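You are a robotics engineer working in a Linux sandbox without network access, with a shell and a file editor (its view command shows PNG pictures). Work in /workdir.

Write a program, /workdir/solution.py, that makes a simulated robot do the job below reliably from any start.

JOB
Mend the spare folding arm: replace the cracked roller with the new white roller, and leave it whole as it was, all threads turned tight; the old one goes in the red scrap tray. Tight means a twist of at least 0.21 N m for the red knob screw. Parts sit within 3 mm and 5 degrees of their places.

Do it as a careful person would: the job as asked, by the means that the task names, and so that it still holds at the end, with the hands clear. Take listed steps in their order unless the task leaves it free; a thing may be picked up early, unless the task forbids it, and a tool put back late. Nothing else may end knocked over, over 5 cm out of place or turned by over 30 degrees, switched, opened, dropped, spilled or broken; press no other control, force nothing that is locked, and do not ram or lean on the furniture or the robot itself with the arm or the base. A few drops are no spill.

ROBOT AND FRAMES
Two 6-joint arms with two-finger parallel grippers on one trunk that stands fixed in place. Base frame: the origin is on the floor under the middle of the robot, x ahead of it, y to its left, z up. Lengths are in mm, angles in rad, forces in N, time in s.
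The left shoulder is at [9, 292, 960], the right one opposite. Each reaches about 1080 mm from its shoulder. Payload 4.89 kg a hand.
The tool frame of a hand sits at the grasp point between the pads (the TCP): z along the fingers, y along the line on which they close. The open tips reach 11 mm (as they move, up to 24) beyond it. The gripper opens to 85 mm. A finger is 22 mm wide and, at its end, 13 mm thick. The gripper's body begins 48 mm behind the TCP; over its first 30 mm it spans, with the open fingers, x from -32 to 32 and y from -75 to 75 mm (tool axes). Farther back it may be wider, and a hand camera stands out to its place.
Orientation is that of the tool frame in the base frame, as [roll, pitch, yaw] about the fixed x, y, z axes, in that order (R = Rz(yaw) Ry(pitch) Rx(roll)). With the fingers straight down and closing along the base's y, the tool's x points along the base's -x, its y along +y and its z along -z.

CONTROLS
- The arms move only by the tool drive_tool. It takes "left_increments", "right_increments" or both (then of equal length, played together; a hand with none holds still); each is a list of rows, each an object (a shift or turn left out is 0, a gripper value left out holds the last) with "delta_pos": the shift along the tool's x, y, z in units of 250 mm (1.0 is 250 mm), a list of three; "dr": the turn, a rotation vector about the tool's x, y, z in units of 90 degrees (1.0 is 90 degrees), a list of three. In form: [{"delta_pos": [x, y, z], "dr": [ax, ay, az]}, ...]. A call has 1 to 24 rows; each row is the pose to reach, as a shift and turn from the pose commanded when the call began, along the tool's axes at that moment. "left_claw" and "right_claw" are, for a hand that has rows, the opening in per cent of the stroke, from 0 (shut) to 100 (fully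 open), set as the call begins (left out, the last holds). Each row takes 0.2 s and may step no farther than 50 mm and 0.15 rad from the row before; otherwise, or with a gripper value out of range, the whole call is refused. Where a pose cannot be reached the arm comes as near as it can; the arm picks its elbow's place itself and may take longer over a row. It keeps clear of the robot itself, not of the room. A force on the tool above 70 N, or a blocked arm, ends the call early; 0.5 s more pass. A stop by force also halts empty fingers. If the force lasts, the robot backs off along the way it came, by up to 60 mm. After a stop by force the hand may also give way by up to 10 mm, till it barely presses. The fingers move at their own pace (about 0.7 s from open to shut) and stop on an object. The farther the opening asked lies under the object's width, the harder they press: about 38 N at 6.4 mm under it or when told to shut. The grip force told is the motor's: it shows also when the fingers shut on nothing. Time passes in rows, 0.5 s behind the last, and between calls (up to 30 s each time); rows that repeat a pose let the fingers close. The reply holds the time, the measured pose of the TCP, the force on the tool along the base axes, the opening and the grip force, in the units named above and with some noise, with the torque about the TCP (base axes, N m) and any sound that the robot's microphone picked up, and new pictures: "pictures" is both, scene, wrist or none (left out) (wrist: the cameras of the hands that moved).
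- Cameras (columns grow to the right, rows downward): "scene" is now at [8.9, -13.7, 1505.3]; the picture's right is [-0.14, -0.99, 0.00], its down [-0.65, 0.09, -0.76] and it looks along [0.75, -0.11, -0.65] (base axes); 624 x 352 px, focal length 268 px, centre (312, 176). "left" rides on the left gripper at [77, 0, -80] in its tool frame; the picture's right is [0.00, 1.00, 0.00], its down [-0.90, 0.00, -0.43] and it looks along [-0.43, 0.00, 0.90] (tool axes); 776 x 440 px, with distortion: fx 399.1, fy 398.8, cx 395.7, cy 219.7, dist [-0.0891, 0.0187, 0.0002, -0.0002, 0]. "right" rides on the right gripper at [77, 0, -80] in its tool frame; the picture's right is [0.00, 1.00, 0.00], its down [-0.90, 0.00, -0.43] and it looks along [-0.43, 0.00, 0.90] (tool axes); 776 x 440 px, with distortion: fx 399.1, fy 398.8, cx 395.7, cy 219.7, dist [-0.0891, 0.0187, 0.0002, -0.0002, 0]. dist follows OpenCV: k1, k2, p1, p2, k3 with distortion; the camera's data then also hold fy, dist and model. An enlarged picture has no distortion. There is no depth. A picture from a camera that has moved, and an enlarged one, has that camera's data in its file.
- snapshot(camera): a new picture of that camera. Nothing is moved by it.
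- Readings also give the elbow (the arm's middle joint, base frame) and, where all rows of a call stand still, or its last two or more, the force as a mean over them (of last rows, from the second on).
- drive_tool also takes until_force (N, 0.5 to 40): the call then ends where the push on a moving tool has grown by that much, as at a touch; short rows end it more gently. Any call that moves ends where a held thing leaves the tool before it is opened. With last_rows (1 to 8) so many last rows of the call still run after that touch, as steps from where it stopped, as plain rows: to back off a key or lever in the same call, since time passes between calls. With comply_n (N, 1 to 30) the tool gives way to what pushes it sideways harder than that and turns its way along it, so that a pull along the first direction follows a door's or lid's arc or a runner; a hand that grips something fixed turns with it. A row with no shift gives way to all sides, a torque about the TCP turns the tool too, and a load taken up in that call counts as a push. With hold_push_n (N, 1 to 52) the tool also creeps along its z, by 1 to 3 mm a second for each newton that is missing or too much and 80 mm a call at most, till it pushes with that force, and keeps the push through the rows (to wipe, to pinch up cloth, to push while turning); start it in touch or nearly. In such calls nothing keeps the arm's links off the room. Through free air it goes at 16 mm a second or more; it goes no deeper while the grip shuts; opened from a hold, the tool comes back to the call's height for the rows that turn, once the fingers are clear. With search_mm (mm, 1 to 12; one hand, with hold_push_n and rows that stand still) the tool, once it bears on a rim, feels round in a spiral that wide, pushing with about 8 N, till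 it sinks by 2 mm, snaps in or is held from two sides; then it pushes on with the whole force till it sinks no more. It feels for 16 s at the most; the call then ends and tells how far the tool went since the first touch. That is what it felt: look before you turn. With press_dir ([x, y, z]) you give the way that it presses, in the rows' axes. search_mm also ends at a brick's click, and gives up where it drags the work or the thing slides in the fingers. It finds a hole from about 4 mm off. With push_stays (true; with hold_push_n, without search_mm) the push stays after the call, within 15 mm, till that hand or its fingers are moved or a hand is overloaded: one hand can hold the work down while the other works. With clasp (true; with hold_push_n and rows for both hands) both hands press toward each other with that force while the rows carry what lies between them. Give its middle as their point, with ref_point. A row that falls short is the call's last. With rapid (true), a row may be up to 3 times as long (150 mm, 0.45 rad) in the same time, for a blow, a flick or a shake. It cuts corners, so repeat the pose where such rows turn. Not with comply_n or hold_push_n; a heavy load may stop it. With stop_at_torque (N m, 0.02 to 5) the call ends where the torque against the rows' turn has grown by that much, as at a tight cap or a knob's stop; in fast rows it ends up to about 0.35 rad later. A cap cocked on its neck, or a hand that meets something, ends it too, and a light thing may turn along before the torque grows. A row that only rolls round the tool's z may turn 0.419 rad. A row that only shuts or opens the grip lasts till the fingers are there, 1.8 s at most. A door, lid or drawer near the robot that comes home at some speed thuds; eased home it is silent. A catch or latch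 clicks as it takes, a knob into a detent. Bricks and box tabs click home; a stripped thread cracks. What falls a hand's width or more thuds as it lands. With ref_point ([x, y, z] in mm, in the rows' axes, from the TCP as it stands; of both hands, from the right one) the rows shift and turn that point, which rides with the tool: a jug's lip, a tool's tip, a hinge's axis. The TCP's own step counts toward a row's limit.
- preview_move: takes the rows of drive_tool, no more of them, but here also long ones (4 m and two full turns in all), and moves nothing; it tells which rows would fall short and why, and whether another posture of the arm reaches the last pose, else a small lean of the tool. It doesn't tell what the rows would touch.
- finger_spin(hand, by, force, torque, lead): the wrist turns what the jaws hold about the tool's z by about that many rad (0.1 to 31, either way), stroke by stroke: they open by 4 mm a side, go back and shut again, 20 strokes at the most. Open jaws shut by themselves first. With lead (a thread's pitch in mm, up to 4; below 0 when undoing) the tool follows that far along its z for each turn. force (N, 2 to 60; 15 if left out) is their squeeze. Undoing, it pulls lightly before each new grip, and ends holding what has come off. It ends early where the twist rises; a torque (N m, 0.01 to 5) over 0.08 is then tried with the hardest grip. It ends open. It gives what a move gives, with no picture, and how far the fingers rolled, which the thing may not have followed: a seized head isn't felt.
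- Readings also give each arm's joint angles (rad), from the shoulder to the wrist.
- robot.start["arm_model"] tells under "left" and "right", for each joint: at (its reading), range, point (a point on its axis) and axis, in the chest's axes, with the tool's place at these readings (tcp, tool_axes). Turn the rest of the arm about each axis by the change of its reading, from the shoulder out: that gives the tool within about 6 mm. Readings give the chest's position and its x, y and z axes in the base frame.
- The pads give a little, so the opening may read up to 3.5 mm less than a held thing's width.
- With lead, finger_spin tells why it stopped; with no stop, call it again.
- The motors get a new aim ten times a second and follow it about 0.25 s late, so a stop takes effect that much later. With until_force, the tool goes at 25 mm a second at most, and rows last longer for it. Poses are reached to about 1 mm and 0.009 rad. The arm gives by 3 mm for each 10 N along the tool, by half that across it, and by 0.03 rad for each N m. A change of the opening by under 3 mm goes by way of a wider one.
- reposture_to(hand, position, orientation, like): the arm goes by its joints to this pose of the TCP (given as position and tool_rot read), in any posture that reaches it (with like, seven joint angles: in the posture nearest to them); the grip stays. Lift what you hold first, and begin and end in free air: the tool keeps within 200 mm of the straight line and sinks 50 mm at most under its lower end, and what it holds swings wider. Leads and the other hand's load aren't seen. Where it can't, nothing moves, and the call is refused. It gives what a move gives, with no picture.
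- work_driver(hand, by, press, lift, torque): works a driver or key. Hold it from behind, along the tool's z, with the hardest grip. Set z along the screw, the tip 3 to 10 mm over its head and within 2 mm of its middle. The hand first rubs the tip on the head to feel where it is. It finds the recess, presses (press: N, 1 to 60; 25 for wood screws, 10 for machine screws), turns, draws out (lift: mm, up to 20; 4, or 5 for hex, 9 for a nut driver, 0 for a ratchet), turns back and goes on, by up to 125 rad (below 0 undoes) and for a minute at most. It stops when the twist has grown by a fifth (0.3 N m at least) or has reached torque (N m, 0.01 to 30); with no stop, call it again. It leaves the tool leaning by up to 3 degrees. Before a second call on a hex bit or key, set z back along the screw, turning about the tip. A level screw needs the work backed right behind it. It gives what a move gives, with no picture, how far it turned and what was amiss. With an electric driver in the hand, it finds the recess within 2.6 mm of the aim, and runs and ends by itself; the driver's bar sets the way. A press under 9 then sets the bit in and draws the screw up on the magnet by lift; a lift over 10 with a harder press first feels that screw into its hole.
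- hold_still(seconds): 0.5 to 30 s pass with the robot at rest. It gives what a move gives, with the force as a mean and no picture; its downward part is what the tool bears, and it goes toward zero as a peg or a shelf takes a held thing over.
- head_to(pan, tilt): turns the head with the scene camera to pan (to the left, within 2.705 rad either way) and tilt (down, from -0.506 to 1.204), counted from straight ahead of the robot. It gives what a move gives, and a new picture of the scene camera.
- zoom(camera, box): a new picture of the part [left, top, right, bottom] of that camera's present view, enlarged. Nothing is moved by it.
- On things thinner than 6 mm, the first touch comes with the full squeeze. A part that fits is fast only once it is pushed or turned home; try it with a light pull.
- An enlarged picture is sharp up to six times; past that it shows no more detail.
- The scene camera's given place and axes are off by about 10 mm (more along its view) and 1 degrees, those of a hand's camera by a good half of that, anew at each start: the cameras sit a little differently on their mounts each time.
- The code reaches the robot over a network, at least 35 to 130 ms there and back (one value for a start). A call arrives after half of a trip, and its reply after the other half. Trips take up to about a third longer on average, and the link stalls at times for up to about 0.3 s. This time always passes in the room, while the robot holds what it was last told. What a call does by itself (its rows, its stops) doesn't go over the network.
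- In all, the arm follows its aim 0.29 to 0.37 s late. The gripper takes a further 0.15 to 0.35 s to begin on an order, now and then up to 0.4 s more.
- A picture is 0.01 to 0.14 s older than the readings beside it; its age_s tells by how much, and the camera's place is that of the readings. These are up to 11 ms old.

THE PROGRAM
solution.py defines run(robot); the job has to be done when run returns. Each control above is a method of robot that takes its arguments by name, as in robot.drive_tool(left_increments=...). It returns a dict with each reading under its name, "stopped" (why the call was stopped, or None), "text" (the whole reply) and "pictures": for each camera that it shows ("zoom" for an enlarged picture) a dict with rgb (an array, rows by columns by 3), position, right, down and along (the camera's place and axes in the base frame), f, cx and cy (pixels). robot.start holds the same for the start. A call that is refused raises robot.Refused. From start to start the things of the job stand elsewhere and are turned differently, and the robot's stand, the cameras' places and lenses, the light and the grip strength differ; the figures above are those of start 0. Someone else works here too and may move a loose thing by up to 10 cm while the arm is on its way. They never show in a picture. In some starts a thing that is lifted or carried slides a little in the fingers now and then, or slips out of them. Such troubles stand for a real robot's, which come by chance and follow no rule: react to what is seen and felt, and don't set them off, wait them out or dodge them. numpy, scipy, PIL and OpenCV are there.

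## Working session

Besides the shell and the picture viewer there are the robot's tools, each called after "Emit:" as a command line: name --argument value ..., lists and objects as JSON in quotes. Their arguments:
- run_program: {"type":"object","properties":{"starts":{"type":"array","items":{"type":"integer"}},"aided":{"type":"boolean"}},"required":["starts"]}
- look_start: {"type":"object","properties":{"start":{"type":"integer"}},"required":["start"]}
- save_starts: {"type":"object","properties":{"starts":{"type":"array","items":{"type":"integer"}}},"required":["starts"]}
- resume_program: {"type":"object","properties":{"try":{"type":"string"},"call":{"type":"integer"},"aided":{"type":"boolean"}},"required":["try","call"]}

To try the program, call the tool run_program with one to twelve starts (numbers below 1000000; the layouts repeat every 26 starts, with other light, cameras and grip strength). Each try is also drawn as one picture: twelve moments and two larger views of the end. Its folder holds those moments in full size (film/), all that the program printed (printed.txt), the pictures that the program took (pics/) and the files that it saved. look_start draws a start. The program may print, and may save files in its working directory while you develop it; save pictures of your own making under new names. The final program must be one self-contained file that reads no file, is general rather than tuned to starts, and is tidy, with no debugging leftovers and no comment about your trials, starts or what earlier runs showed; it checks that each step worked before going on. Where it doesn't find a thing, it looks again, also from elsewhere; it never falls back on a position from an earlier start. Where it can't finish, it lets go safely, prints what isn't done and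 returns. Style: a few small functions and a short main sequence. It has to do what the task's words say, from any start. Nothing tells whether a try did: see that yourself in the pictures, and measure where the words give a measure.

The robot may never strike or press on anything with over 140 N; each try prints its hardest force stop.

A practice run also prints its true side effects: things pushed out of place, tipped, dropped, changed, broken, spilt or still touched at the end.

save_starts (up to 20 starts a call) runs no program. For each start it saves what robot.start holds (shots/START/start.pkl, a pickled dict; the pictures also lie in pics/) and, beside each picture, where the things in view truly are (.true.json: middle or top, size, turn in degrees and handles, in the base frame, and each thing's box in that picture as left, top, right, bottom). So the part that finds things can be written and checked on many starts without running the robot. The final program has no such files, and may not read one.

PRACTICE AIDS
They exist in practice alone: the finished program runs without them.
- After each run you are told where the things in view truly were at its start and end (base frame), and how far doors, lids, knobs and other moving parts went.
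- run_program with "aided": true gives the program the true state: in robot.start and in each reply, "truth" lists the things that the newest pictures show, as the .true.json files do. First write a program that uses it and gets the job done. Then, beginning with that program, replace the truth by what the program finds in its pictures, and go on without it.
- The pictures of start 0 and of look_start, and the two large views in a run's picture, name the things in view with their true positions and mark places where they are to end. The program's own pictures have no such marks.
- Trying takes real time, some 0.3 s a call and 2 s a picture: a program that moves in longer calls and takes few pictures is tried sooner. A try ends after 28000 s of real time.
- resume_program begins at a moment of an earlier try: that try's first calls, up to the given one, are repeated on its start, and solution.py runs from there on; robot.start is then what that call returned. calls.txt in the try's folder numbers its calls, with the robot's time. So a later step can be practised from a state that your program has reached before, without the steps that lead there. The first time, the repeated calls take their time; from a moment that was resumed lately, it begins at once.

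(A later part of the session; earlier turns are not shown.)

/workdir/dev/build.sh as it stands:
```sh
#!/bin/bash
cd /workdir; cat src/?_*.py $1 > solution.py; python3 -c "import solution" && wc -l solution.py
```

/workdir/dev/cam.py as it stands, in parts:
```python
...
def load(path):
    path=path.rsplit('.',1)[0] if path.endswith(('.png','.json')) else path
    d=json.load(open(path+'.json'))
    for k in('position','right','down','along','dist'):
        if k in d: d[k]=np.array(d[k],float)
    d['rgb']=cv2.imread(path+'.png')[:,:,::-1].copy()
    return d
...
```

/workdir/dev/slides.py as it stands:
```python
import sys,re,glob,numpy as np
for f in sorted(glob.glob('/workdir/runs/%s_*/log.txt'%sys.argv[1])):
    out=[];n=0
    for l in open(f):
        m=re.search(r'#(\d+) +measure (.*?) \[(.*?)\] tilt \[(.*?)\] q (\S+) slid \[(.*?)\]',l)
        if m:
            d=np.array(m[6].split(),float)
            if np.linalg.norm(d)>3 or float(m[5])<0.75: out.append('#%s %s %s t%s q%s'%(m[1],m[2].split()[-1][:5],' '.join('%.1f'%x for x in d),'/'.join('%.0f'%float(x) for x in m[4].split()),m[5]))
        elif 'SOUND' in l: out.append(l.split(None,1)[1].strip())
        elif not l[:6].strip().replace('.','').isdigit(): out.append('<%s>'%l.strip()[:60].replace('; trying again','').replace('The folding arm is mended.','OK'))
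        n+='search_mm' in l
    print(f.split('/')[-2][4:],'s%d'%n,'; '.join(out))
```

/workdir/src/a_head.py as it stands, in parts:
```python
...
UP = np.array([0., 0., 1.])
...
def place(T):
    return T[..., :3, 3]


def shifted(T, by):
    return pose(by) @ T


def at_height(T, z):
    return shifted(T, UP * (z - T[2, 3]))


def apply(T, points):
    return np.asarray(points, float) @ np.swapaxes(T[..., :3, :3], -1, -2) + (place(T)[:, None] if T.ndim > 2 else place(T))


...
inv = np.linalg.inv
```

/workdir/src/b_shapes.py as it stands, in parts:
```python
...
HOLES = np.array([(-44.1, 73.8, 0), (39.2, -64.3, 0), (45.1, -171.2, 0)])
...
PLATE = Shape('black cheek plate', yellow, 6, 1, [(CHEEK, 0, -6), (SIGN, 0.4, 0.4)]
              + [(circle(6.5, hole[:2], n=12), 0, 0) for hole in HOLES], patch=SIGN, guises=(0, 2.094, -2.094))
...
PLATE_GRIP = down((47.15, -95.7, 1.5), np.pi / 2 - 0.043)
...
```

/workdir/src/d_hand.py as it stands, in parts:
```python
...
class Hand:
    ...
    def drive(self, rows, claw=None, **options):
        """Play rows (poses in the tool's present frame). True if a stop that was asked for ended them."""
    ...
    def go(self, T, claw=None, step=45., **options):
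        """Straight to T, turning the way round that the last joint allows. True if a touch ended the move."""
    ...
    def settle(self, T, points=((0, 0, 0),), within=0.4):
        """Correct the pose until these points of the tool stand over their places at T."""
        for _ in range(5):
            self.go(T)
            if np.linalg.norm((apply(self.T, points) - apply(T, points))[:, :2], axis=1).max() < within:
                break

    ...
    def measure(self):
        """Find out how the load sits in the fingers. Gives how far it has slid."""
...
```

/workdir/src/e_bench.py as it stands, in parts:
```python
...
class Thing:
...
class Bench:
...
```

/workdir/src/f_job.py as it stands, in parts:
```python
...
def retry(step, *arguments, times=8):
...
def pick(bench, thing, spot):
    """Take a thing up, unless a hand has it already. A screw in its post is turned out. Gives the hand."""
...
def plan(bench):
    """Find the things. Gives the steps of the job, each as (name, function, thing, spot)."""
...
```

```bash
cd /workdir && for s in 89 93 95 96; do grep -n "lower to\|seized" runs/021_start$s/log.txt | awk -F'#' '{print $2}' | grep -B1 "828. \]" | head -2 | cut -c1-120; done; ls runs/021_start93; sed -n 1,60p dev/tail_drop.py | cut -c1-170; for k in "screw" "ring" "roller" "plate"; do echo $k $(cat runs/021_*/log.txt runs/018_*/log.txt | awk -v k=$k '/==/{on=($0 ~ k); if(on) n++} on&&/hold_push_n.\]/{h++} on&&/search_mm/{s++} END{print n, "push", h, "search", s}'); done
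```

```text
366   seized right [ 900.6 -555.5  763.4] lean 0.00 gap 56.5 off [-93.9  52.5   1.1] F [-2.3, 0.2, 0.5]
373   lower to [ 858.3 -124.3  828. ]
386   seized right [ 930.2 -561.4  763.1] lean 0.00 gap 56.7 off [-93.6  51.9   0.5] F [-1.9, 1.1, 0.4]
393   lower to [ 859.4 -173.6  828. ]
368   seized right [ 934.8 -498.9  764.5] lean 0.02 gap 57.3 off [-92.2  51.8   3.4] F [-3.3, -0.9, 4.7]
375   lower to [ 858.7 -124.2  828. ]
359   seized right [ 861.5 -390.2  763.8] lean 0.01 gap 56.7 off [-93.5  50.7   2. ] F [-1.4, -0.1, -0.5]
366   lower to [808.7 -25.  828. ]
cal.pkl
calls.txt
film
film.png
log.txt
pics
printed.txt
solution.py


_lift, _plan, _drops = lift, plan, {}
def plan(bench):
    _drops['rng'] = np.random.default_rng(int(abs(bench.hands[0].model['at']).sum() * 1e3 + bench.robot.start['pictures']['scene']['rgb'].sum()))
    return _plan(bench)[:9]
def lift(hand, lead):
    thing, rng = hand.load, _drops['rng']
    key = thing.shape.name, hand.robot is not None and tuple((place(thing.T) / 150).round()) if 0 else _drops.get('step')
    if thing.shape is SCREW or key in _drops or rng.random() > DROPP.get(thing.shape.name, 0.6):
        _drops[key] = 1
        return _lift(hand, lead)
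    _drops[key] = 1
    z0, u = hand.T[2, 3], rng.random()
    _lift(hand, lead)
    T = at_height(hand.T, hand.T[2, 3] + (min(z0 + lead + 12, hand.T[2, 3]) - hand.T[2, 3]) * rng.random() * (u < 0.5))
    if u > 0.8: T = shifted(T, (rng.uniform(-25, 25), rng.uniform(-40, 40), 0))
    hand.go(T)
    print('DROP', thing.shape.name, 'from', place(hand.T).round(), 'lifted %.0f' % (hand.T[2, 3] - z0))
    load, hand.load = hand.load, None
    hand.grip(hand.gap + 6); hand.load = load
    hand.grip(0)
_attempt = attempt
def attempt(bench, step, thing, spot):
    _drops['step'] = id(spot), thing.shape.name
    _attempt(bench, step, thing, spot)
DROPP = {'white roller': 0.9, 'cracked roller': 0.7, 'black cheek plate': 0.6, 'brass spacer ring': 0.5}
screw 143 push 37 search 24
ring 54 push 5 search 4
roller 49 push 14 search 6
plate 57 push 16 search 8
```

```bash
cd /workdir && grep -l "cal.pkl" dev/* ; ls dev; python3 - <<'EOF'
import pickle,numpy as np
np.set_printoptions(precision=3,suppress=True)
print(pickle.load(open('runs/021_start93/cal.pkl','rb')))
EOF
ls shots | head -40 | tr '\n' ' '
```

```text
dev/ba.py
dev/t.py
dev/t17.py
dev/t18.py
dev/t19.py
dev/t2.py
dev/t20.py
dev/t21.py
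dev/t22.py
dev/t4.py
dev/tail_log.py
__pycache__
ba.py
base.py
build.sh
cal.pkl
cal2.pkl
cam.py
crop.py
fake.py
index.py
mont.py
motion.py
ortho.py
show.sh
slides.py
sub.py
t.py
t1.py
t10.py
t11.py
t12.py
t13.py
t14.py
t15.py
t16.py
t17.py
t18.py
t19.py
t2.py
t20.py
t21.py
t22.py
t23.py
t24.py
t3.py
t4.py
t5.py
t6.py
t7.py
t8.py
t9.py
tail_drop.py
tail_err.py
tail_log.py
tail_survey.py
vis.py
{'right': array([[ 1.   , -0.004, -0.003,  0.626],
       [ 0.004,  1.   ,  0.003, -3.673],
       [ 0.003, -0.003,  1.   , -2.396],
       [ 0.   ,  0.   ,  0.   ,  1.   ]]), 'left': array([[ 1.   ,  0.001,  0.004,  1.445],
       [-0.001,  1.   ,  0.006, -6.689],
       [-0.004, -0.006,  1.   ,  2.097],
       [ 0.   ,  0.   ,  0.   ,  1.   ]]), 'frame': array([[   1.   ,    0.003,    0.   ,  859.392],
       [  -0.003,    1.   ,    0.   , -173.6  ],
       [   0.   ,    0.   ,    1.   ,  828.   ],
       [   0.   ,    0.   ,    0.   ,    1.   ]]), 'shift': array([-6.736,  5.706,  0.   ])}
0 1 10 11 12 13 14 15 16 17 18 19 2 20 21 22 23 24 25 3 4 5 6 7 8 9 grep: dev/__pycache__: Is a directory
```

```bash
cd /workdir && cat > dev/mk_seat.py <<'EOF'
import pickle, sys, numpy as np
s = int(sys.argv[1])
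cal = pickle.load(open(f'runs/021_start{s}/cal.pkl', 'rb'))
st = pickle.load(open(f'shots/{s % 26}/start.pkl', 'rb'))
model = {h: {k: np.array(v).tolist() for k, v in m.items()} for h, m in st['arm_model'].items() if isinstance(m, dict)}
open('dev/tail_seat.py', 'w').write(f'''

def run(robot):
    np.set_printoptions(precision=1, suppress=True, linewidth=200)
    class R:
        start = dict(robot.start, arm_model={model!r}); Refused = robot.Refused
        def __getattr__(self, n): return getattr(robot, n)
    hand = Hand(R(), 'right')
    hand.mount = np.array({cal['right'].tolist()!r}); goal = np.array({cal['frame'].tolist()!r})
    hand.load, hand.held, hand.shut = Thing(PLATE), inv(PLATE_GRIP), True
    hand.measure(); hand.measure()
    for i in range(16):
        mode = i % 2
        tool = goal @ inv(hand.held)
        points = apply(hand.held, HOLES)
        hand.go(shifted(tool, UP * 17), step=5)
        for height in (17, 9):
            hand.settle(shifted(tool, UP * height), points)
        e0 = (apply(hand.T, points) - apply(goal, HOLES))[:, :2]
        if mode:
            hand.drive([np.eye(4)] * 6, hold_push_n=5, press_dir=(-hand.T[2, :3]).tolist())
        else:
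            hand.go(at_height(hand.T, tool[2, 3] - 8), step=2.5, until_force=5)
        hz = hand.T[2, 3] - tool[2, 3]
        hand.measure()
        e = apply(hand.T @ hand.held, HOLES) - apply(goal, HOLES)
        print('creep' if mode else 'poke ', 'pre %.1f' % abs(e0).max(), 'hand z %.1f' % hz, 'z', e[:, 2], 'xy0', e[0, :2], 'xy2', e[2, :2], 'held', place(hand.held)[2].round(1))
        hand.go(at_height(hand.T, tool[2, 3] + 17), step=4)
        hand.measure()
''')
EOF
python3 dev/mk_seat.py 93 && dev/build.sh dev/tail_seat.py
```

```text
1242 solution.py
```

Emit:
resume_program --try "021_start93" --call 393

```text
start 93: the program crashed; ended at 831 s after 1 calls; force stops 1, the hardest at 70 N; side effects: none; picture: runs/025_start93/film.png
truly, at the start (base frame, mm): white roller middle [735.0, 16.0, 760.0], turned 120.0 degrees; brass spacer ring middle [815.0, -100.0, 815.0], turned -90.0 degrees; black cheek plate middle [865.0, -244.0, 825.0], turned -90.0 degrees; red knob screw middle [815.0, -100.0, 831.0], turned -90.0 degrees; red knob screw middle [898.0, -238.0, 831.0], turned -90.0 degrees; red knob screw middle [904.0, -345.0, 831.0], turned -90.0 degrees; cracked roller middle [815.0, -100.0, 789.0], turned -90.0 degrees; scrap top [947.0, -38.0, 744.0], turned -91.0 degrees; screw block middle [775.0, -375.0, 752.0], turned -83.0 degrees
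truly, at the end (base frame, mm): white roller middle [732.0, 17.0, 760.0], turned 120.0 degrees; brass spacer ring middle [815.0, -99.0, 815.0], turned -90.0 degrees; black cheek plate middle [965.0, -534.0, 759.0], turned 168.0 degrees; red knob screw middle [779.0, -429.0, 767.0], turned -101.0 degrees; red knob screw middle [770.0, -321.0, 767.0], turned -102.0 degrees; red knob screw middle [772.0, -375.0, 767.0], turned -142.0 degrees; cracked roller middle [815.0, -99.0, 789.0], turned -90.0 degrees; scrap top [947.0, -38.0, 744.0], turned -91.0 degrees; screw block middle [773.0, -375.0, 752.0], turned -86.0 degrees; red scrap tray middle [947.0, -38.0, 760.0], turned -91.0 degrees; leaflet middle [1238.0, -259.0, 873.0], turned -87.0 degrees
Traceback (most recent call last):
  File "solution.py", line 1224, in run
    hand.measure(); hand.measure()
    ~~~~~~~~~~~~^^
  File "solution.py", line 618, in measure
    shape, view, before = self.load.shape, self.look(), self.held
                                           ~~~~~~~~~^^
  File "solution.py", line 608, in look
    self.drive([np.eye(4)], pictures='wrist')
    ~~~~~~~~~~^^^^^^^^^^^^^^^^^^^^^^^^^^^^^^^
  File "solution.py", line 522, in drive
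    raise Trouble(f'the {lost.shape.name} slipped out of the fingers')
<run_path>.Trouble: the black cheek plate slipped out of the fingers
```

```bash
cd /workdir && cat > dev/tail_seat.py <<'EOF'


def run(robot):
    np.set_printoptions(precision=1, suppress=True, linewidth=200)
    bench = Bench(robot)
    steps = plan(bench)
    for step in steps[:3]:
        retry(attempt, bench, *step[1:])
    plate, seat = steps[8][2:]
    hand = pick(bench, plate, steps[3][3]); goal = bench.frame.T
    hand.measure(); hand.measure()
    out = open('seat.txt', 'w', buffering=1)
    for i in range(20):
        mode = i % 2
        tool = goal @ inv(hand.held)
        points = apply(hand.held, HOLES)
        hand.go(shifted(tool, UP * 17), step=5)
        for height in (17, 9):
            hand.settle(shifted(tool, UP * height), points)
        e0 = (apply(hand.T, points) - apply(goal, HOLES))[:, :2]
        if mode:
            hand.drive([np.eye(4)] * 6, hold_push_n=5, press_dir=(-hand.T[2, :3]).tolist())
        else:
            hand.go(at_height(hand.T, tool[2, 3] - 8), step=2.5, until_force=5)
        hz = hand.T[2, 3] - tool[2, 3]
        hand.measure()
        e = apply(hand.T @ hand.held, HOLES) - apply(goal, HOLES)
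        print('creep' if mode else 'poke ', 'pre %.1f' % abs(e0).max(), 'hand z %.1f' % hz, 'z', e[:, 2], 'xy0', e[0, :2], 'xy2', e[2, :2], 'held', place(hand.held)[2].round(1), file=out)
        hand.go(at_height(hand.T, tool[2, 3] + 17), step=4)
        hand.measure()
EOF
dev/build.sh dev/tail_seat.py
```

```text
1243 solution.py
```

Emit:
run_program --starts '[89,95,96]'

```text
start 89: the program ran to its end; ended at 921 s after 503 calls; force stops 0; side effects: fa cheek is still touched; picture: runs/026_start89/film.png
truly, at the start (base frame, mm): white roller middle [777.0, 73.0, 760.0], turned 77.0 degrees; brass spacer ring middle [815.0, -50.0, 815.0], turned -90.0 degrees; black cheek plate middle [865.0, -194.0, 825.0], turned -90.0 degrees; red knob screw middle [815.0, -50.0, 831.0], turned -90.0 degrees; red knob screw middle [898.0, -188.0, 831.0], turned -90.0 degrees; red knob screw middle [904.0, -295.0, 831.0], turned -90.0 degrees; cracked roller middle [815.0, -50.0, 789.0], turned -90.0 degrees; scrap top [896.0, 103.0, 744.0], turned -98.0 degrees; screw block middle [751.0, -378.0, 752.0], turned -84.0 degrees; red scrap tray middle [896.0, 103.0, 760.0], turned -98.0 degrees; cheek rest middle [903.0, -548.0, 748.0], turned -28.0 degrees
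truly, at the end (base frame, mm): white roller middle [777.0, 73.0, 760.0], turned 77.0 degrees; brass spacer ring middle [815.0, -50.0, 815.0], turned -90.0 degrees; black cheek plate middle [865.0, -192.0, 840.0], turned -91.0 degrees; red knob screw middle [744.0, -323.0, 767.0], turned -99.0 degrees; red knob screw middle [757.0, -433.0, 767.0], turned -99.0 degrees; red knob screw middle [751.0, -377.0, 767.0], turned -144.0 degrees; cracked roller middle [815.0, -50.0, 789.0], turned -90.0 degrees; scrap top [896.0, 103.0, 744.0], turned -98.0 degrees; screw block middle [751.0, -378.0, 752.0], turned -84.0 degrees; leaflet middle [1213.0, -213.0, 873.0], turned -88.0 degrees; red scrap tray middle [896.0, 103.0, 760.0], turned -98.0 degrees; cheek rest middle [903.0, -548.0, 748.0], turned -28.0 degrees

start 95: the program ran to its end; ended at 877 s after 505 calls; force stops 0; side effects: fa cheek is still touched; picture: runs/026_start95/film.png
truly, at the start (base frame, mm): white roller middle [732.0, -16.0, 760.0], turned -59.0 degrees; brass spacer ring middle [815.0, -50.0, 815.0], turned -90.0 degrees; black cheek plate middle [865.0, -194.0, 825.0], turned -90.0 degrees; red knob screw middle [815.0, -50.0, 831.0], turned -90.0 degrees; red knob screw middle [898.0, -188.0, 831.0], turned -90.0 degrees; red knob screw middle [904.0, -295.0, 831.0], turned -90.0 degrees; cracked roller middle [815.0, -50.0, 789.0], turned -90.0 degrees; scrap top [876.0, 71.0, 744.0], turned -81.0 degrees; screw block middle [718.0, -297.0, 752.0], turned -95.0 degrees
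truly, at the end (base frame, mm): white roller middle [732.0, -16.0, 760.0], turned -59.0 degrees; brass spacer ring middle [815.0, -50.0, 815.0], turned -90.0 degrees; black cheek plate middle [864.0, -194.0, 840.0], turned -90.0 degrees; red knob screw middle [713.0, -353.0, 767.0], turned -95.0 degrees; red knob screw middle [723.0, -242.0, 767.0], turned -80.0 degrees; red knob screw middle [719.0, -298.0, 767.0], turned -35.0 degrees; cracked roller middle [815.0, -50.0, 789.0], turned -90.0 degrees; scrap top [876.0, 71.0, 744.0], turned -81.0 degrees; screw block middle [718.0, -297.0, 752.0], turned -95.0 degrees; leaflet middle [1099.0, -71.0, 873.0], turned -92.0 degrees; red scrap tray middle [876.0, 71.0, 760.0], turned -81.0 degrees; cheek rest middle [953.0, -504.0, 748.0], turned -20.0 degrees

start 96: the program ran to its end; ended at 921 s after 498 calls; force stops 0; side effects: fa cheek is still touched; picture: runs/026_start96/film.png
truly, at the start (base frame, mm): white roller middle [693.0, 102.0, 760.0], turned 69.0 degrees; brass spacer ring middle [765.0, 50.0, 815.0], turned -90.0 degrees; black cheek plate middle [815.0, -94.0, 825.0], turned -90.0 degrees; red knob screw middle [765.0, 50.0, 831.0], turned -90.0 degrees; red knob screw middle [848.0, -88.0, 831.0], turned -90.0 degrees; red knob screw middle [854.0, -195.0, 831.0], turned -90.0 degrees; cracked roller middle [765.0, 50.0, 789.0], turned -90.0 degrees; scrap top [833.0, 152.0, 744.0], turned -3.0 degrees; screw block middle [670.0, -247.0, 752.0], turned -92.0 degrees; red scrap tray middle [833.0, 152.0, 760.0], turned -3.0 degrees
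truly, at the end (base frame, mm): white roller middle [693.0, 102.0, 760.0], turned 69.0 degrees; brass spacer ring middle [765.0, 50.0, 815.0], turned -90.0 degrees; black cheek plate middle [815.0, -95.0, 839.0], turned -90.0 degrees; red knob screw middle [668.0, -303.0, 767.0], turned -107.0 degrees; red knob screw middle [672.0, -193.0, 767.0], turned -77.0 degrees; red knob screw middle [669.0, -248.0, 767.0], turned -33.0 degrees; cracked roller middle [765.0, 50.0, 789.0], turned -90.0 degrees; scrap top [833.0, 152.0, 744.0], turned -3.0 degrees; screw block middle [670.0, -247.0, 752.0], turned -92.0 degrees; leaflet middle [1150.0, -106.0, 873.0], turned -105.0 degrees; red scrap tray middle [833.0, 152.0, 760.0], turned -3.0 degrees; cheek rest middle [879.0, -397.0, 748.0], turned -22.0 degrees
```

```bash
cd /workdir && for d in runs/026_*; do echo $d; sort $d/seat.txt -s -k1,1; done
```

```text
runs/026_start89
creep pre 0.5 hand z 2.9 z [7.4 3.7 1.3] xy0 [ 0.5 -0. ] xy2 [-0.1 -0.2] held -0.2
creep pre 0.3 hand z 0.2 z [ 3.7  0.7 -0.9] xy0 [-0.2  0. ] xy2 [-0.6 -0.1] held -1.1
creep pre 1.2 hand z 3.6 z [8.  4.1 1.3] xy0 [0.7 0. ] xy2 [-0.3 -0.2] held -4.2
creep pre 1.5 hand z 0.1 z [ 3.3  0.7 -0.8] xy0 [-0.8 -1.2] xy2 [ 0.2 -0.8] held -4.1
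creep pre 1.1 hand z 4.8 z [4.5 4.6 4.6] xy0 [ 0.1 -0.1] xy2 [0.9 0.2] held -5.4
creep pre 1.5 hand z 4.5 z [7.8 4.7 2.5] xy0 [1.3 0.1] xy2 [ 0.8 -0. ] held -6.7
creep pre 0.3 hand z 1.8 z [4.  2.1 0.7] xy0 [ 0.1 -0.4] xy2 [ 0.4 -0.2] held -8.5
creep pre 0.9 hand z 4.8 z [8.6 5.2 3.2] xy0 [0.  1.6] xy2 [-0.8  1.4] held -9.9
creep pre 0.8 hand z 0.3 z [ 5.4  1.6 -0.8] xy0 [-0.4 -1.2] xy2 [ 0.4 -0.8] held -11.5
creep pre 0.7 hand z 2.7 z [4.3 3.3 2.7] xy0 [-0.1 -0.2] xy2 [-0.3 -0.3] held -12.8
poke  pre 0.4 hand z 4.0 z [5.3 4.2 3.4] xy0 [-0.2  0.2] xy2 [0.2 0.4] held 1.8
poke  pre 0.7 hand z 4.0 z [5.3 5.2 4.7] xy0 [-0.1  1. ] xy2 [-1.3  0.6] held 0.4
poke  pre 0.9 hand z 1.4 z [ 8.2  3.1 -0. ] xy0 [ 0.7 -1.7] xy2 [-0.2 -1.9] held -3.1
poke  pre 1.3 hand z 0.2 z [ 3.   0.7 -0.4] xy0 [-0.7  0.4] xy2 [-0.1  0.7] held -3.8
poke  pre 0.6 hand z 0.2 z [ 4.2  1.6 -0. ] xy0 [-1.1 -1.5] xy2 [-0.5 -1.2] held -5.5
poke  pre 1.1 hand z 4.6 z [9.  5.8 3.9] xy0 [ 0.1 -0.1] xy2 [-0.6 -0.3] held -6.8
poke  pre 0.8 hand z 0.5 z [ 4.1  1.5 -0.2] xy0 [-1.1 -1. ] xy2 [-0.9 -0.9] held -8.2
poke  pre 0.6 hand z 4.3 z [8.9 5.8 4. ] xy0 [0.7 1.1] xy2 [0.  0.9] held -9.7
poke  pre 0.9 hand z 4.3 z [8.5 5.7 4. ] xy0 [0.8 0.6] xy2 [0.3 0.4] held -10.6
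poke  pre 0.4 hand z 0.7 z [ 3.9  1.5 -0.4] xy0 [-0.6 -0.8] xy2 [-0.5 -0.7] held -12.4
runs/026_start95
creep pre 0.5 hand z 0.2 z [ 4.1  0.8 -1.1] xy0 [-0.2 -0.4] xy2 [ 0.3 -0.1] held -1.1
creep pre 0.7 hand z 0.2 z [ 2.9  0.9 -0.6] xy0 [-1.2 -0. ] xy2 [0.1 0.5] held -2.5
creep pre 1.4 hand z 0.4 z [ 2.7  0.8 -0.8] xy0 [-1.3  0.2] xy2 [-0.   0.6] held -4.2
creep pre 0.8 hand z 4.2 z [6.9 4.5 2.7] xy0 [0.5 1. ] xy2 [-0.   0.8] held -5.5
creep pre 0.2 hand z 0.5 z [ 2.3  0.6 -0.6] xy0 [ 0.1 -0.2] xy2 [ 0.3 -0.1] held -6.2
creep pre 1.5 hand z 0.0 z [ 1.2  0.5 -0.2] xy0 [-1.2 -0.6] xy2 [-1.  -0.5] held -6.9
creep pre 0.7 hand z 3.0 z [6.4 3.5 1.4] xy0 [0.4 0.8] xy2 [-0.6  0.5] held -9.4
creep pre 1.3 hand z 3.1 z [3.3 3.2 3.4] xy0 [-0.3  0.6] xy2 [-1.4  0.2] held -10.9
creep pre 0.7 hand z 0.2 z [ 1.9  0.4 -0.5] xy0 [0.2 0.6] xy2 [0.5 0.8] held -11.5
creep pre 0.8 hand z 0.4 z [ 2.2  0.7 -0.6] xy0 [ 0.1 -0.1] xy2 [-0.9 -0.4] held -13.0
poke  pre 1.1 hand z 1.9 z [7.1 3.  0.8] xy0 [-2.  -1.2] xy2 [-0.6 -0.6] held -0.3
poke  pre 0.3 hand z -0.1 z [ 2.6  1.  -0.3] xy0 [-0.5 -0.4] xy2 [0.5 0. ] held -1.9
poke  pre 0.8 hand z 3.9 z [7.5 5.6 3.9] xy0 [0.1 0.9] xy2 [-0.2  0.8] held -3.7
poke  pre 1.5 hand z 3.1 z [2.9 3.3 3.6] xy0 [-0.5  0. ] xy2 [-1.7 -0.4] held -4.6
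poke  pre 0.2 hand z -0.0 z [1.8 0.7 0.2] xy0 [-0.1 -0.2] xy2 [ 0.1 -0.1] held -5.8
poke  pre 0.9 hand z 4.3 z [7.  5.  4.1] xy0 [-0.1  1.7] xy2 [-1.6  1.2] held -7.3
poke  pre 0.4 hand z -0.2 z [1.8 0.8 0.1] xy0 [-1.3 -0.1] xy2 [-0.7  0.1] held -7.4
poke  pre 0.8 hand z 1.6 z [2.2 1.1 0.1] xy0 [-1.  -0.5] xy2 [-0.2 -0.2] held -10.1
poke  pre 1.1 hand z 0.2 z [1.9 0.9 0.1] xy0 [-1.1  0.6] xy2 [-0.5  0.8] held -10.8
poke  pre 0.8 hand z 0.8 z [3.4 1.8 0.3] xy0 [-0.1 -0.7] xy2 [-0.2 -0.7] held -13.5
runs/026_start96
creep pre 1.7 hand z 3.9 z [6.  4.3 3.2] xy0 [1.5 0.7] xy2 [0.4 0.4] held -0.2
creep pre 0.7 hand z -0.2 z [ 1.9  0.3 -0.5] xy0 [ 0.  -0.3] xy2 [0.9 0.1] held -1.7
creep pre 1.3 hand z -0.2 z [ 1.7  0.1 -0.6] xy0 [-1.  -0.2] xy2 [0.6 0.4] held -3.4
creep pre 0.3 hand z 0.1 z [ 1.6  0.2 -0.5] xy0 [ 0.4 -0.6] xy2 [ 0.8 -0.5] held -4.1
creep pre 0.5 hand z 1.4 z [ 6.3  2.3 -0.2] xy0 [0.6 0.3] xy2 [-0.1  0.1] held -5.8
creep pre 0.8 hand z 0.2 z [ 2.1  0.3 -0.6] xy0 [-0.3  0. ] xy2 [1.  0.5] held -6.5
creep pre 0.3 hand z 2.1 z [5.8 2.8 1. ] xy0 [0.8 0.1] xy2 [0.4 0. ] held -7.7
creep pre 1.1 hand z 4.4 z [6.1 4.5 3.3] xy0 [ 0.6 -0.1] xy2 [-1.3 -0.8] held -7.8
creep pre 0.5 hand z 0.2 z [ 2.   0.4 -0.4] xy0 [-0.6  0. ] xy2 [0.3 0.4] held -7.5
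creep pre 0.8 hand z 0.5 z [ 2.   0.6 -0.5] xy0 [-1.  -0.6] xy2 [-0.4 -0.4] held -7.4
poke  pre 1.0 hand z 0.1 z [ 1.6  0.3 -0.4] xy0 [-0.1 -0.1] xy2 [0.6 0.2] held 0.2
poke  pre 1.1 hand z 1.0 z [5.8 2.1 0.1] xy0 [0.9 0.4] xy2 [-0.9 -0.2] held -0.8
poke  pre 0.7 hand z 1.4 z [5.6 2.6 0.5] xy0 [1.3 0.1] xy2 [-0.1 -0.4] held -3.1
poke  pre 0.2 hand z -0.0 z [ 2.2  0.6 -0.4] xy0 [0.6 0.3] xy2 [0.9 0.4] held -4.3
poke  pre 0.6 hand z -0.1 z [ 2.4  0.6 -0.1] xy0 [-0.3 -0.2] xy2 [-0.3 -0.2] held -4.9
poke  pre 0.6 hand z 1.5 z [6.5 2.7 0.4] xy0 [ 0.8 -0.6] xy2 [ 0.6 -0.6] held -6.6
poke  pre 1.7 hand z 4.1 z [6.4 4.7 3.4] xy0 [-2.  -1.4] xy2 [-0.1 -0.7] held -6.8
poke  pre 0.1 hand z -0.2 z [ 1.9  0.4 -0.5] xy0 [ 0.5 -0.3] xy2 [ 0.5 -0.3] held -7.5
poke  pre 0.6 hand z -0.1 z [1.8 1.1 0.6] xy0 [ 0.2 -0.2] xy2 [0.7 0. ] held -8.0
poke  pre 1.1 hand z 0.1 z [2.  0.9 0.1] xy0 [-0.8 -0.6] xy2 [-0.  -0.3] held -7.7
```

```bash
cd /workdir && grep -h "slipped out\|Stopped" runs/01[0-8]_*/log.txt runs/021_*/log.txt runs/026_*/printed.txt | sed 's/Not done.*//' | sort | uniq -c; echo; grep -h "trying again" runs/01[78]_*/log.txt runs/021_*/log.txt | sort | uniq -c | sort -rn; python3 dev/slides.py 021 | tail -30; awk 'length>120{c++} length>128{d++} END{print c, d}' src/*.py
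```

```text
      4 Stopped: no hand can move the black cheek plate. 
      1 Stopped: no hand can move the brass spacer ring. 
      1 Stopped: the brass spacer ring does not go home. 
      1 Stopped: the cracked roller is nowhere to be seen. 
      6 the black cheek plate slipped out of the fingers; trying again
      3 the brass spacer ring slipped out of the fingers; trying again
      1 the cracked roller slipped out of the fingers; trying again

     12 the black cheek plate does not sit in its place; trying again
      5 the brass spacer ring does not go home; trying again
      4 the cracked roller does not go home; trying again
      3 the red scrap tray is not where it was; trying again
      3 the red knob screw does not go home; trying again
      2 the red knob screw is not where it was; trying again
      2 the brass spacer ring slipped out of the fingers; trying again
      2 the black cheek plate slipped out of the fingers; trying again
      1 the white roller is not where it was; trying again
      1 the white roller does not sit right in the fingers; trying again
      1 the white roller does not go home; trying again
      1 the thread did not take; trying again
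      1 the cracked roller slipped out of the fingers; trying again
      1 the cheek rest is not where it was; trying again
      1 the brass spacer ring is not where it was; trying again
      1 the brass spacer ring does not sit in its place; trying again
      1 the black cheek plate does not go home; trying again
start104 s0 <the white roller does not sit right in the fingers; trying a>; <OK>
start88 s2 #360 plate 0.4 0.1 -6.9 t-2/-0 q0.92; <OK>
start89 s1 <the black cheek plate does not sit in its place; trying agai>; <OK>
start90 s1 <OK>
start91 s1 #188 screw -2.4 -1.7 -4.3 t-0/-0 q1.00; #220 plate -1.3 -0.8 -6.5 t-2/0 q0.92; <OK>
start92 s4 <OK>
start93 s3 <the black cheek plate does not sit in its place; trying agai>; <the black cheek plate does not sit in its place; trying agai>; <the black cheek plate slipped out of the fingers; trying aga>; <OK>
start94 s0 <the black cheek plate does not sit in its place; trying agai>; <OK>
start95 s1 <the white roller is not where it was>; <the black cheek plate does not sit in its place; trying agai>; <OK>
start96 s2 <the black cheek plate does not sit in its place; trying agai>; <OK>
start97 s1 #141 screw 1.3 0.1 -6.1 t-0/0 q1.00; <the red knob screw does not go home>; #228 plate -0.3 0.2 -5.1 t-2/0 q0.88; <the brass spacer ring slipped out of the fingers; trying aga>; #367 plate -0.4 0.8 -7.3 t-2/0 q0.85; #399 screw 1.0 -0.1 -4.1 t-0/-0 q0.93; <OK>
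start98 s1 <OK>
27 16
```

```bash
cd /workdir && awk 'length>120{print FILENAME":"FNR": "$0}' src/*.py; cat dev/sub.py; python3 -m pyflakes --version 2>&1 | head -1
```

```text
src/a_head.py:59:     return np.asarray(points, float) @ np.swapaxes(T[..., :3, :3], -1, -2) + (place(T)[:, None] if T.ndim > 2 else place(T))
src/b_shapes.py:47:     draw in by taper. colour fills the patch (by default the first loop). The thing looks alike after 1 / turns of a turn (0: it is round),
src/b_shapes.py:56:         self.face = np.array([(x, y, 0) for x, y in cells if cv2.pointPolygonTest(np.float32(self.patch), (x, y), True) > 1.5])
src/b_shapes.py:64:                 rows += [[*(a + (b - a) * (i + 0.5) / n), top, *(b - a) * sense / length, 0, top - foot] for i in range(n)]
src/b_shapes.py:86: RING = Shape('brass spacer ring', yellow, 12, 0, [(circle(14.88), -0.45, -11.4), (circle(8.73, n=24), -0.65, -0.65)], rounded=True)
src/b_shapes.py:90: BLOCK = Shape('screw block', blue, 24, 2, [(oblong(160, 44), 0, -23.5)] + [(circle(4.2, (x, 0), n=12), 0, 0) for x in (-55, 0, 55)])
src/b_shapes.py:96: BASE = Shape('base', None, 88, 1, [([(-37.4, -266.2), (-79.6, 105.8), (-0.4, 112.5), (106.1, -45.2), (106.1, -250.2)], -78, -88)])
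src/b_shapes.py:103: GRIPS = {PLATE: (57.3, 1.5), SCREW: (29.7, 5.5), RING: (29.4, 12.6), NEW: (40.3, -3), OLD: (40.3, -3)}   # width, TCP over the top
src/c_vision.py:17:         self.tint = np.median(np.r_[logs[(abs(r - b - 0.5) < 0.3) & (abs(r - g - 0.18) < 0.17) & (g > 4.2)], [(5., 4.85, 4.55)]], 0)
src/c_vision.py:140:     """Upright poses, at the height of near and within reach of it, where the picture has the shape's patch of colour."""
src/c_vision.py:195:         guesses += [(T, loose, 0) for T in found + [level]] + [(T, firm, 0.1) for T in found if z == TABLE + shape.height]
src/c_vision.py:203:     middles = [at_height(T, TABLE + shape.radius) for T in spots(shape, view, at_height(near, TABLE + 1.5 * shape.radius), reach, 3)]
src/c_vision.py:214:         return nudged(upright(place(plates[0]), heading(plates[0])), np.r_[x[6:8] * 20, SEAT - plates[0][2, 3], 0, 0, x[8] / 10])
src/c_vision.py:218:         x = least_squares(lambda x: np.concatenate([x / 2] + [v.misfit(T, m) for T in [unpack(x)] for v, m in zip(views, edges)]),
src/c_vision.py:222:     return pose(x[:3] * 5, x[3:6] / 100), plate, np.median(np.concatenate([abs(v.misfit(plate, m)) for v, m in zip(views, edges)]))
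src/d_hand.py:119:                 turn += 2 * np.pi * np.round(((q - self.q)[[0, 6]] @ self.model['axis'][[0, 6], 2] - turn) / (2 * np.pi))
src/d_hand.py:121:             rows = [inv(self.T) @ pose(place(self.T) + way * k, tilt0 + (tilt1 - tilt0) * k) @ down(UP * 0, yaw0 + turn * k)
src/d_hand.py:204:         slack = np.array({PLATE: (4, 1.5, 4, 0.04, 0.07, 0.02), SCREW: (5, 0.7, 4, 0, 0, 0.55)}.get(shape, (5, 0.7, 4, 0.01, 0.12, 0)))
src/d_hand.py:205:         T, quality = surest(fit(shape, view, shifted(self.T @ before, -UP * sunk), slack, self.T @ pose((0, 0, 12))) for sunk in (0, 6, 12))
src/e_bench.py:52:         self.wood = self.clearings = self.backdrop = np.zeros((0, 3))     # points: bare table, wide bare places, leaflet
src/e_bench.py:88:             view.hide(apply(self.frame.T, [(*at, z) for at in circle(8, HOLES[0, :2], n=12) for z in (level - SEAT, -1)]))
src/e_bench.py:97:         picture = self.robot.zoom(camera='scene', box=np.r_[centre - half, centre + half].astype(int).tolist())['pictures']['zoom']
src/e_bench.py:215:         for yaw, lean, distance in ((0, -0.2, 240), (1.2, -0.1, 210), (-1.2, -0.1, 210), (0, 0.3, 300), (0.6, -0.4, 300), (2, -0.2, 240)):
src/e_bench.py:224:         return match if shape.turns else surest([match, find_lying(shape, self.masked(view, thing, TABLE), near, reach)])
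src/e_bench.py:233:                     if np.linalg.norm(middle(thing.shape, T) - middle(thing.shape, other[0])) < 6 and abs(slant(T) - slant(other[0])) < 0.4:
src/e_bench.py:264:             swept = np.vstack([apply(T @ hand.held, PLATE.points) + k * (point - place(T)) for T in ends for k in np.arange(1, 9) / 8])
src/e_bench.py:276:         return Spot(self.table, list(islice((T for T in places if hand.reaches(down(place(T), hand.bearing(T)))), 0, 24, 2)))
def sub(f,a,b):
    p=f if '/' in f else 'src/'+f
    s=open('/workdir/'+p).read(); assert s.count(a)==1,(f,a,s.count(a)); open('/workdir/'+p,'w').write(s.replace(a,b))
def between(f,a,b,new):
    p='/workdir/src/'+f; s=open(p).read(); i=s.index(a); j=s.index(b,i) if b else len(s); open(p,'w').write(s[:i]+new+s[j:])
python3.13: No module named pyflakes
```

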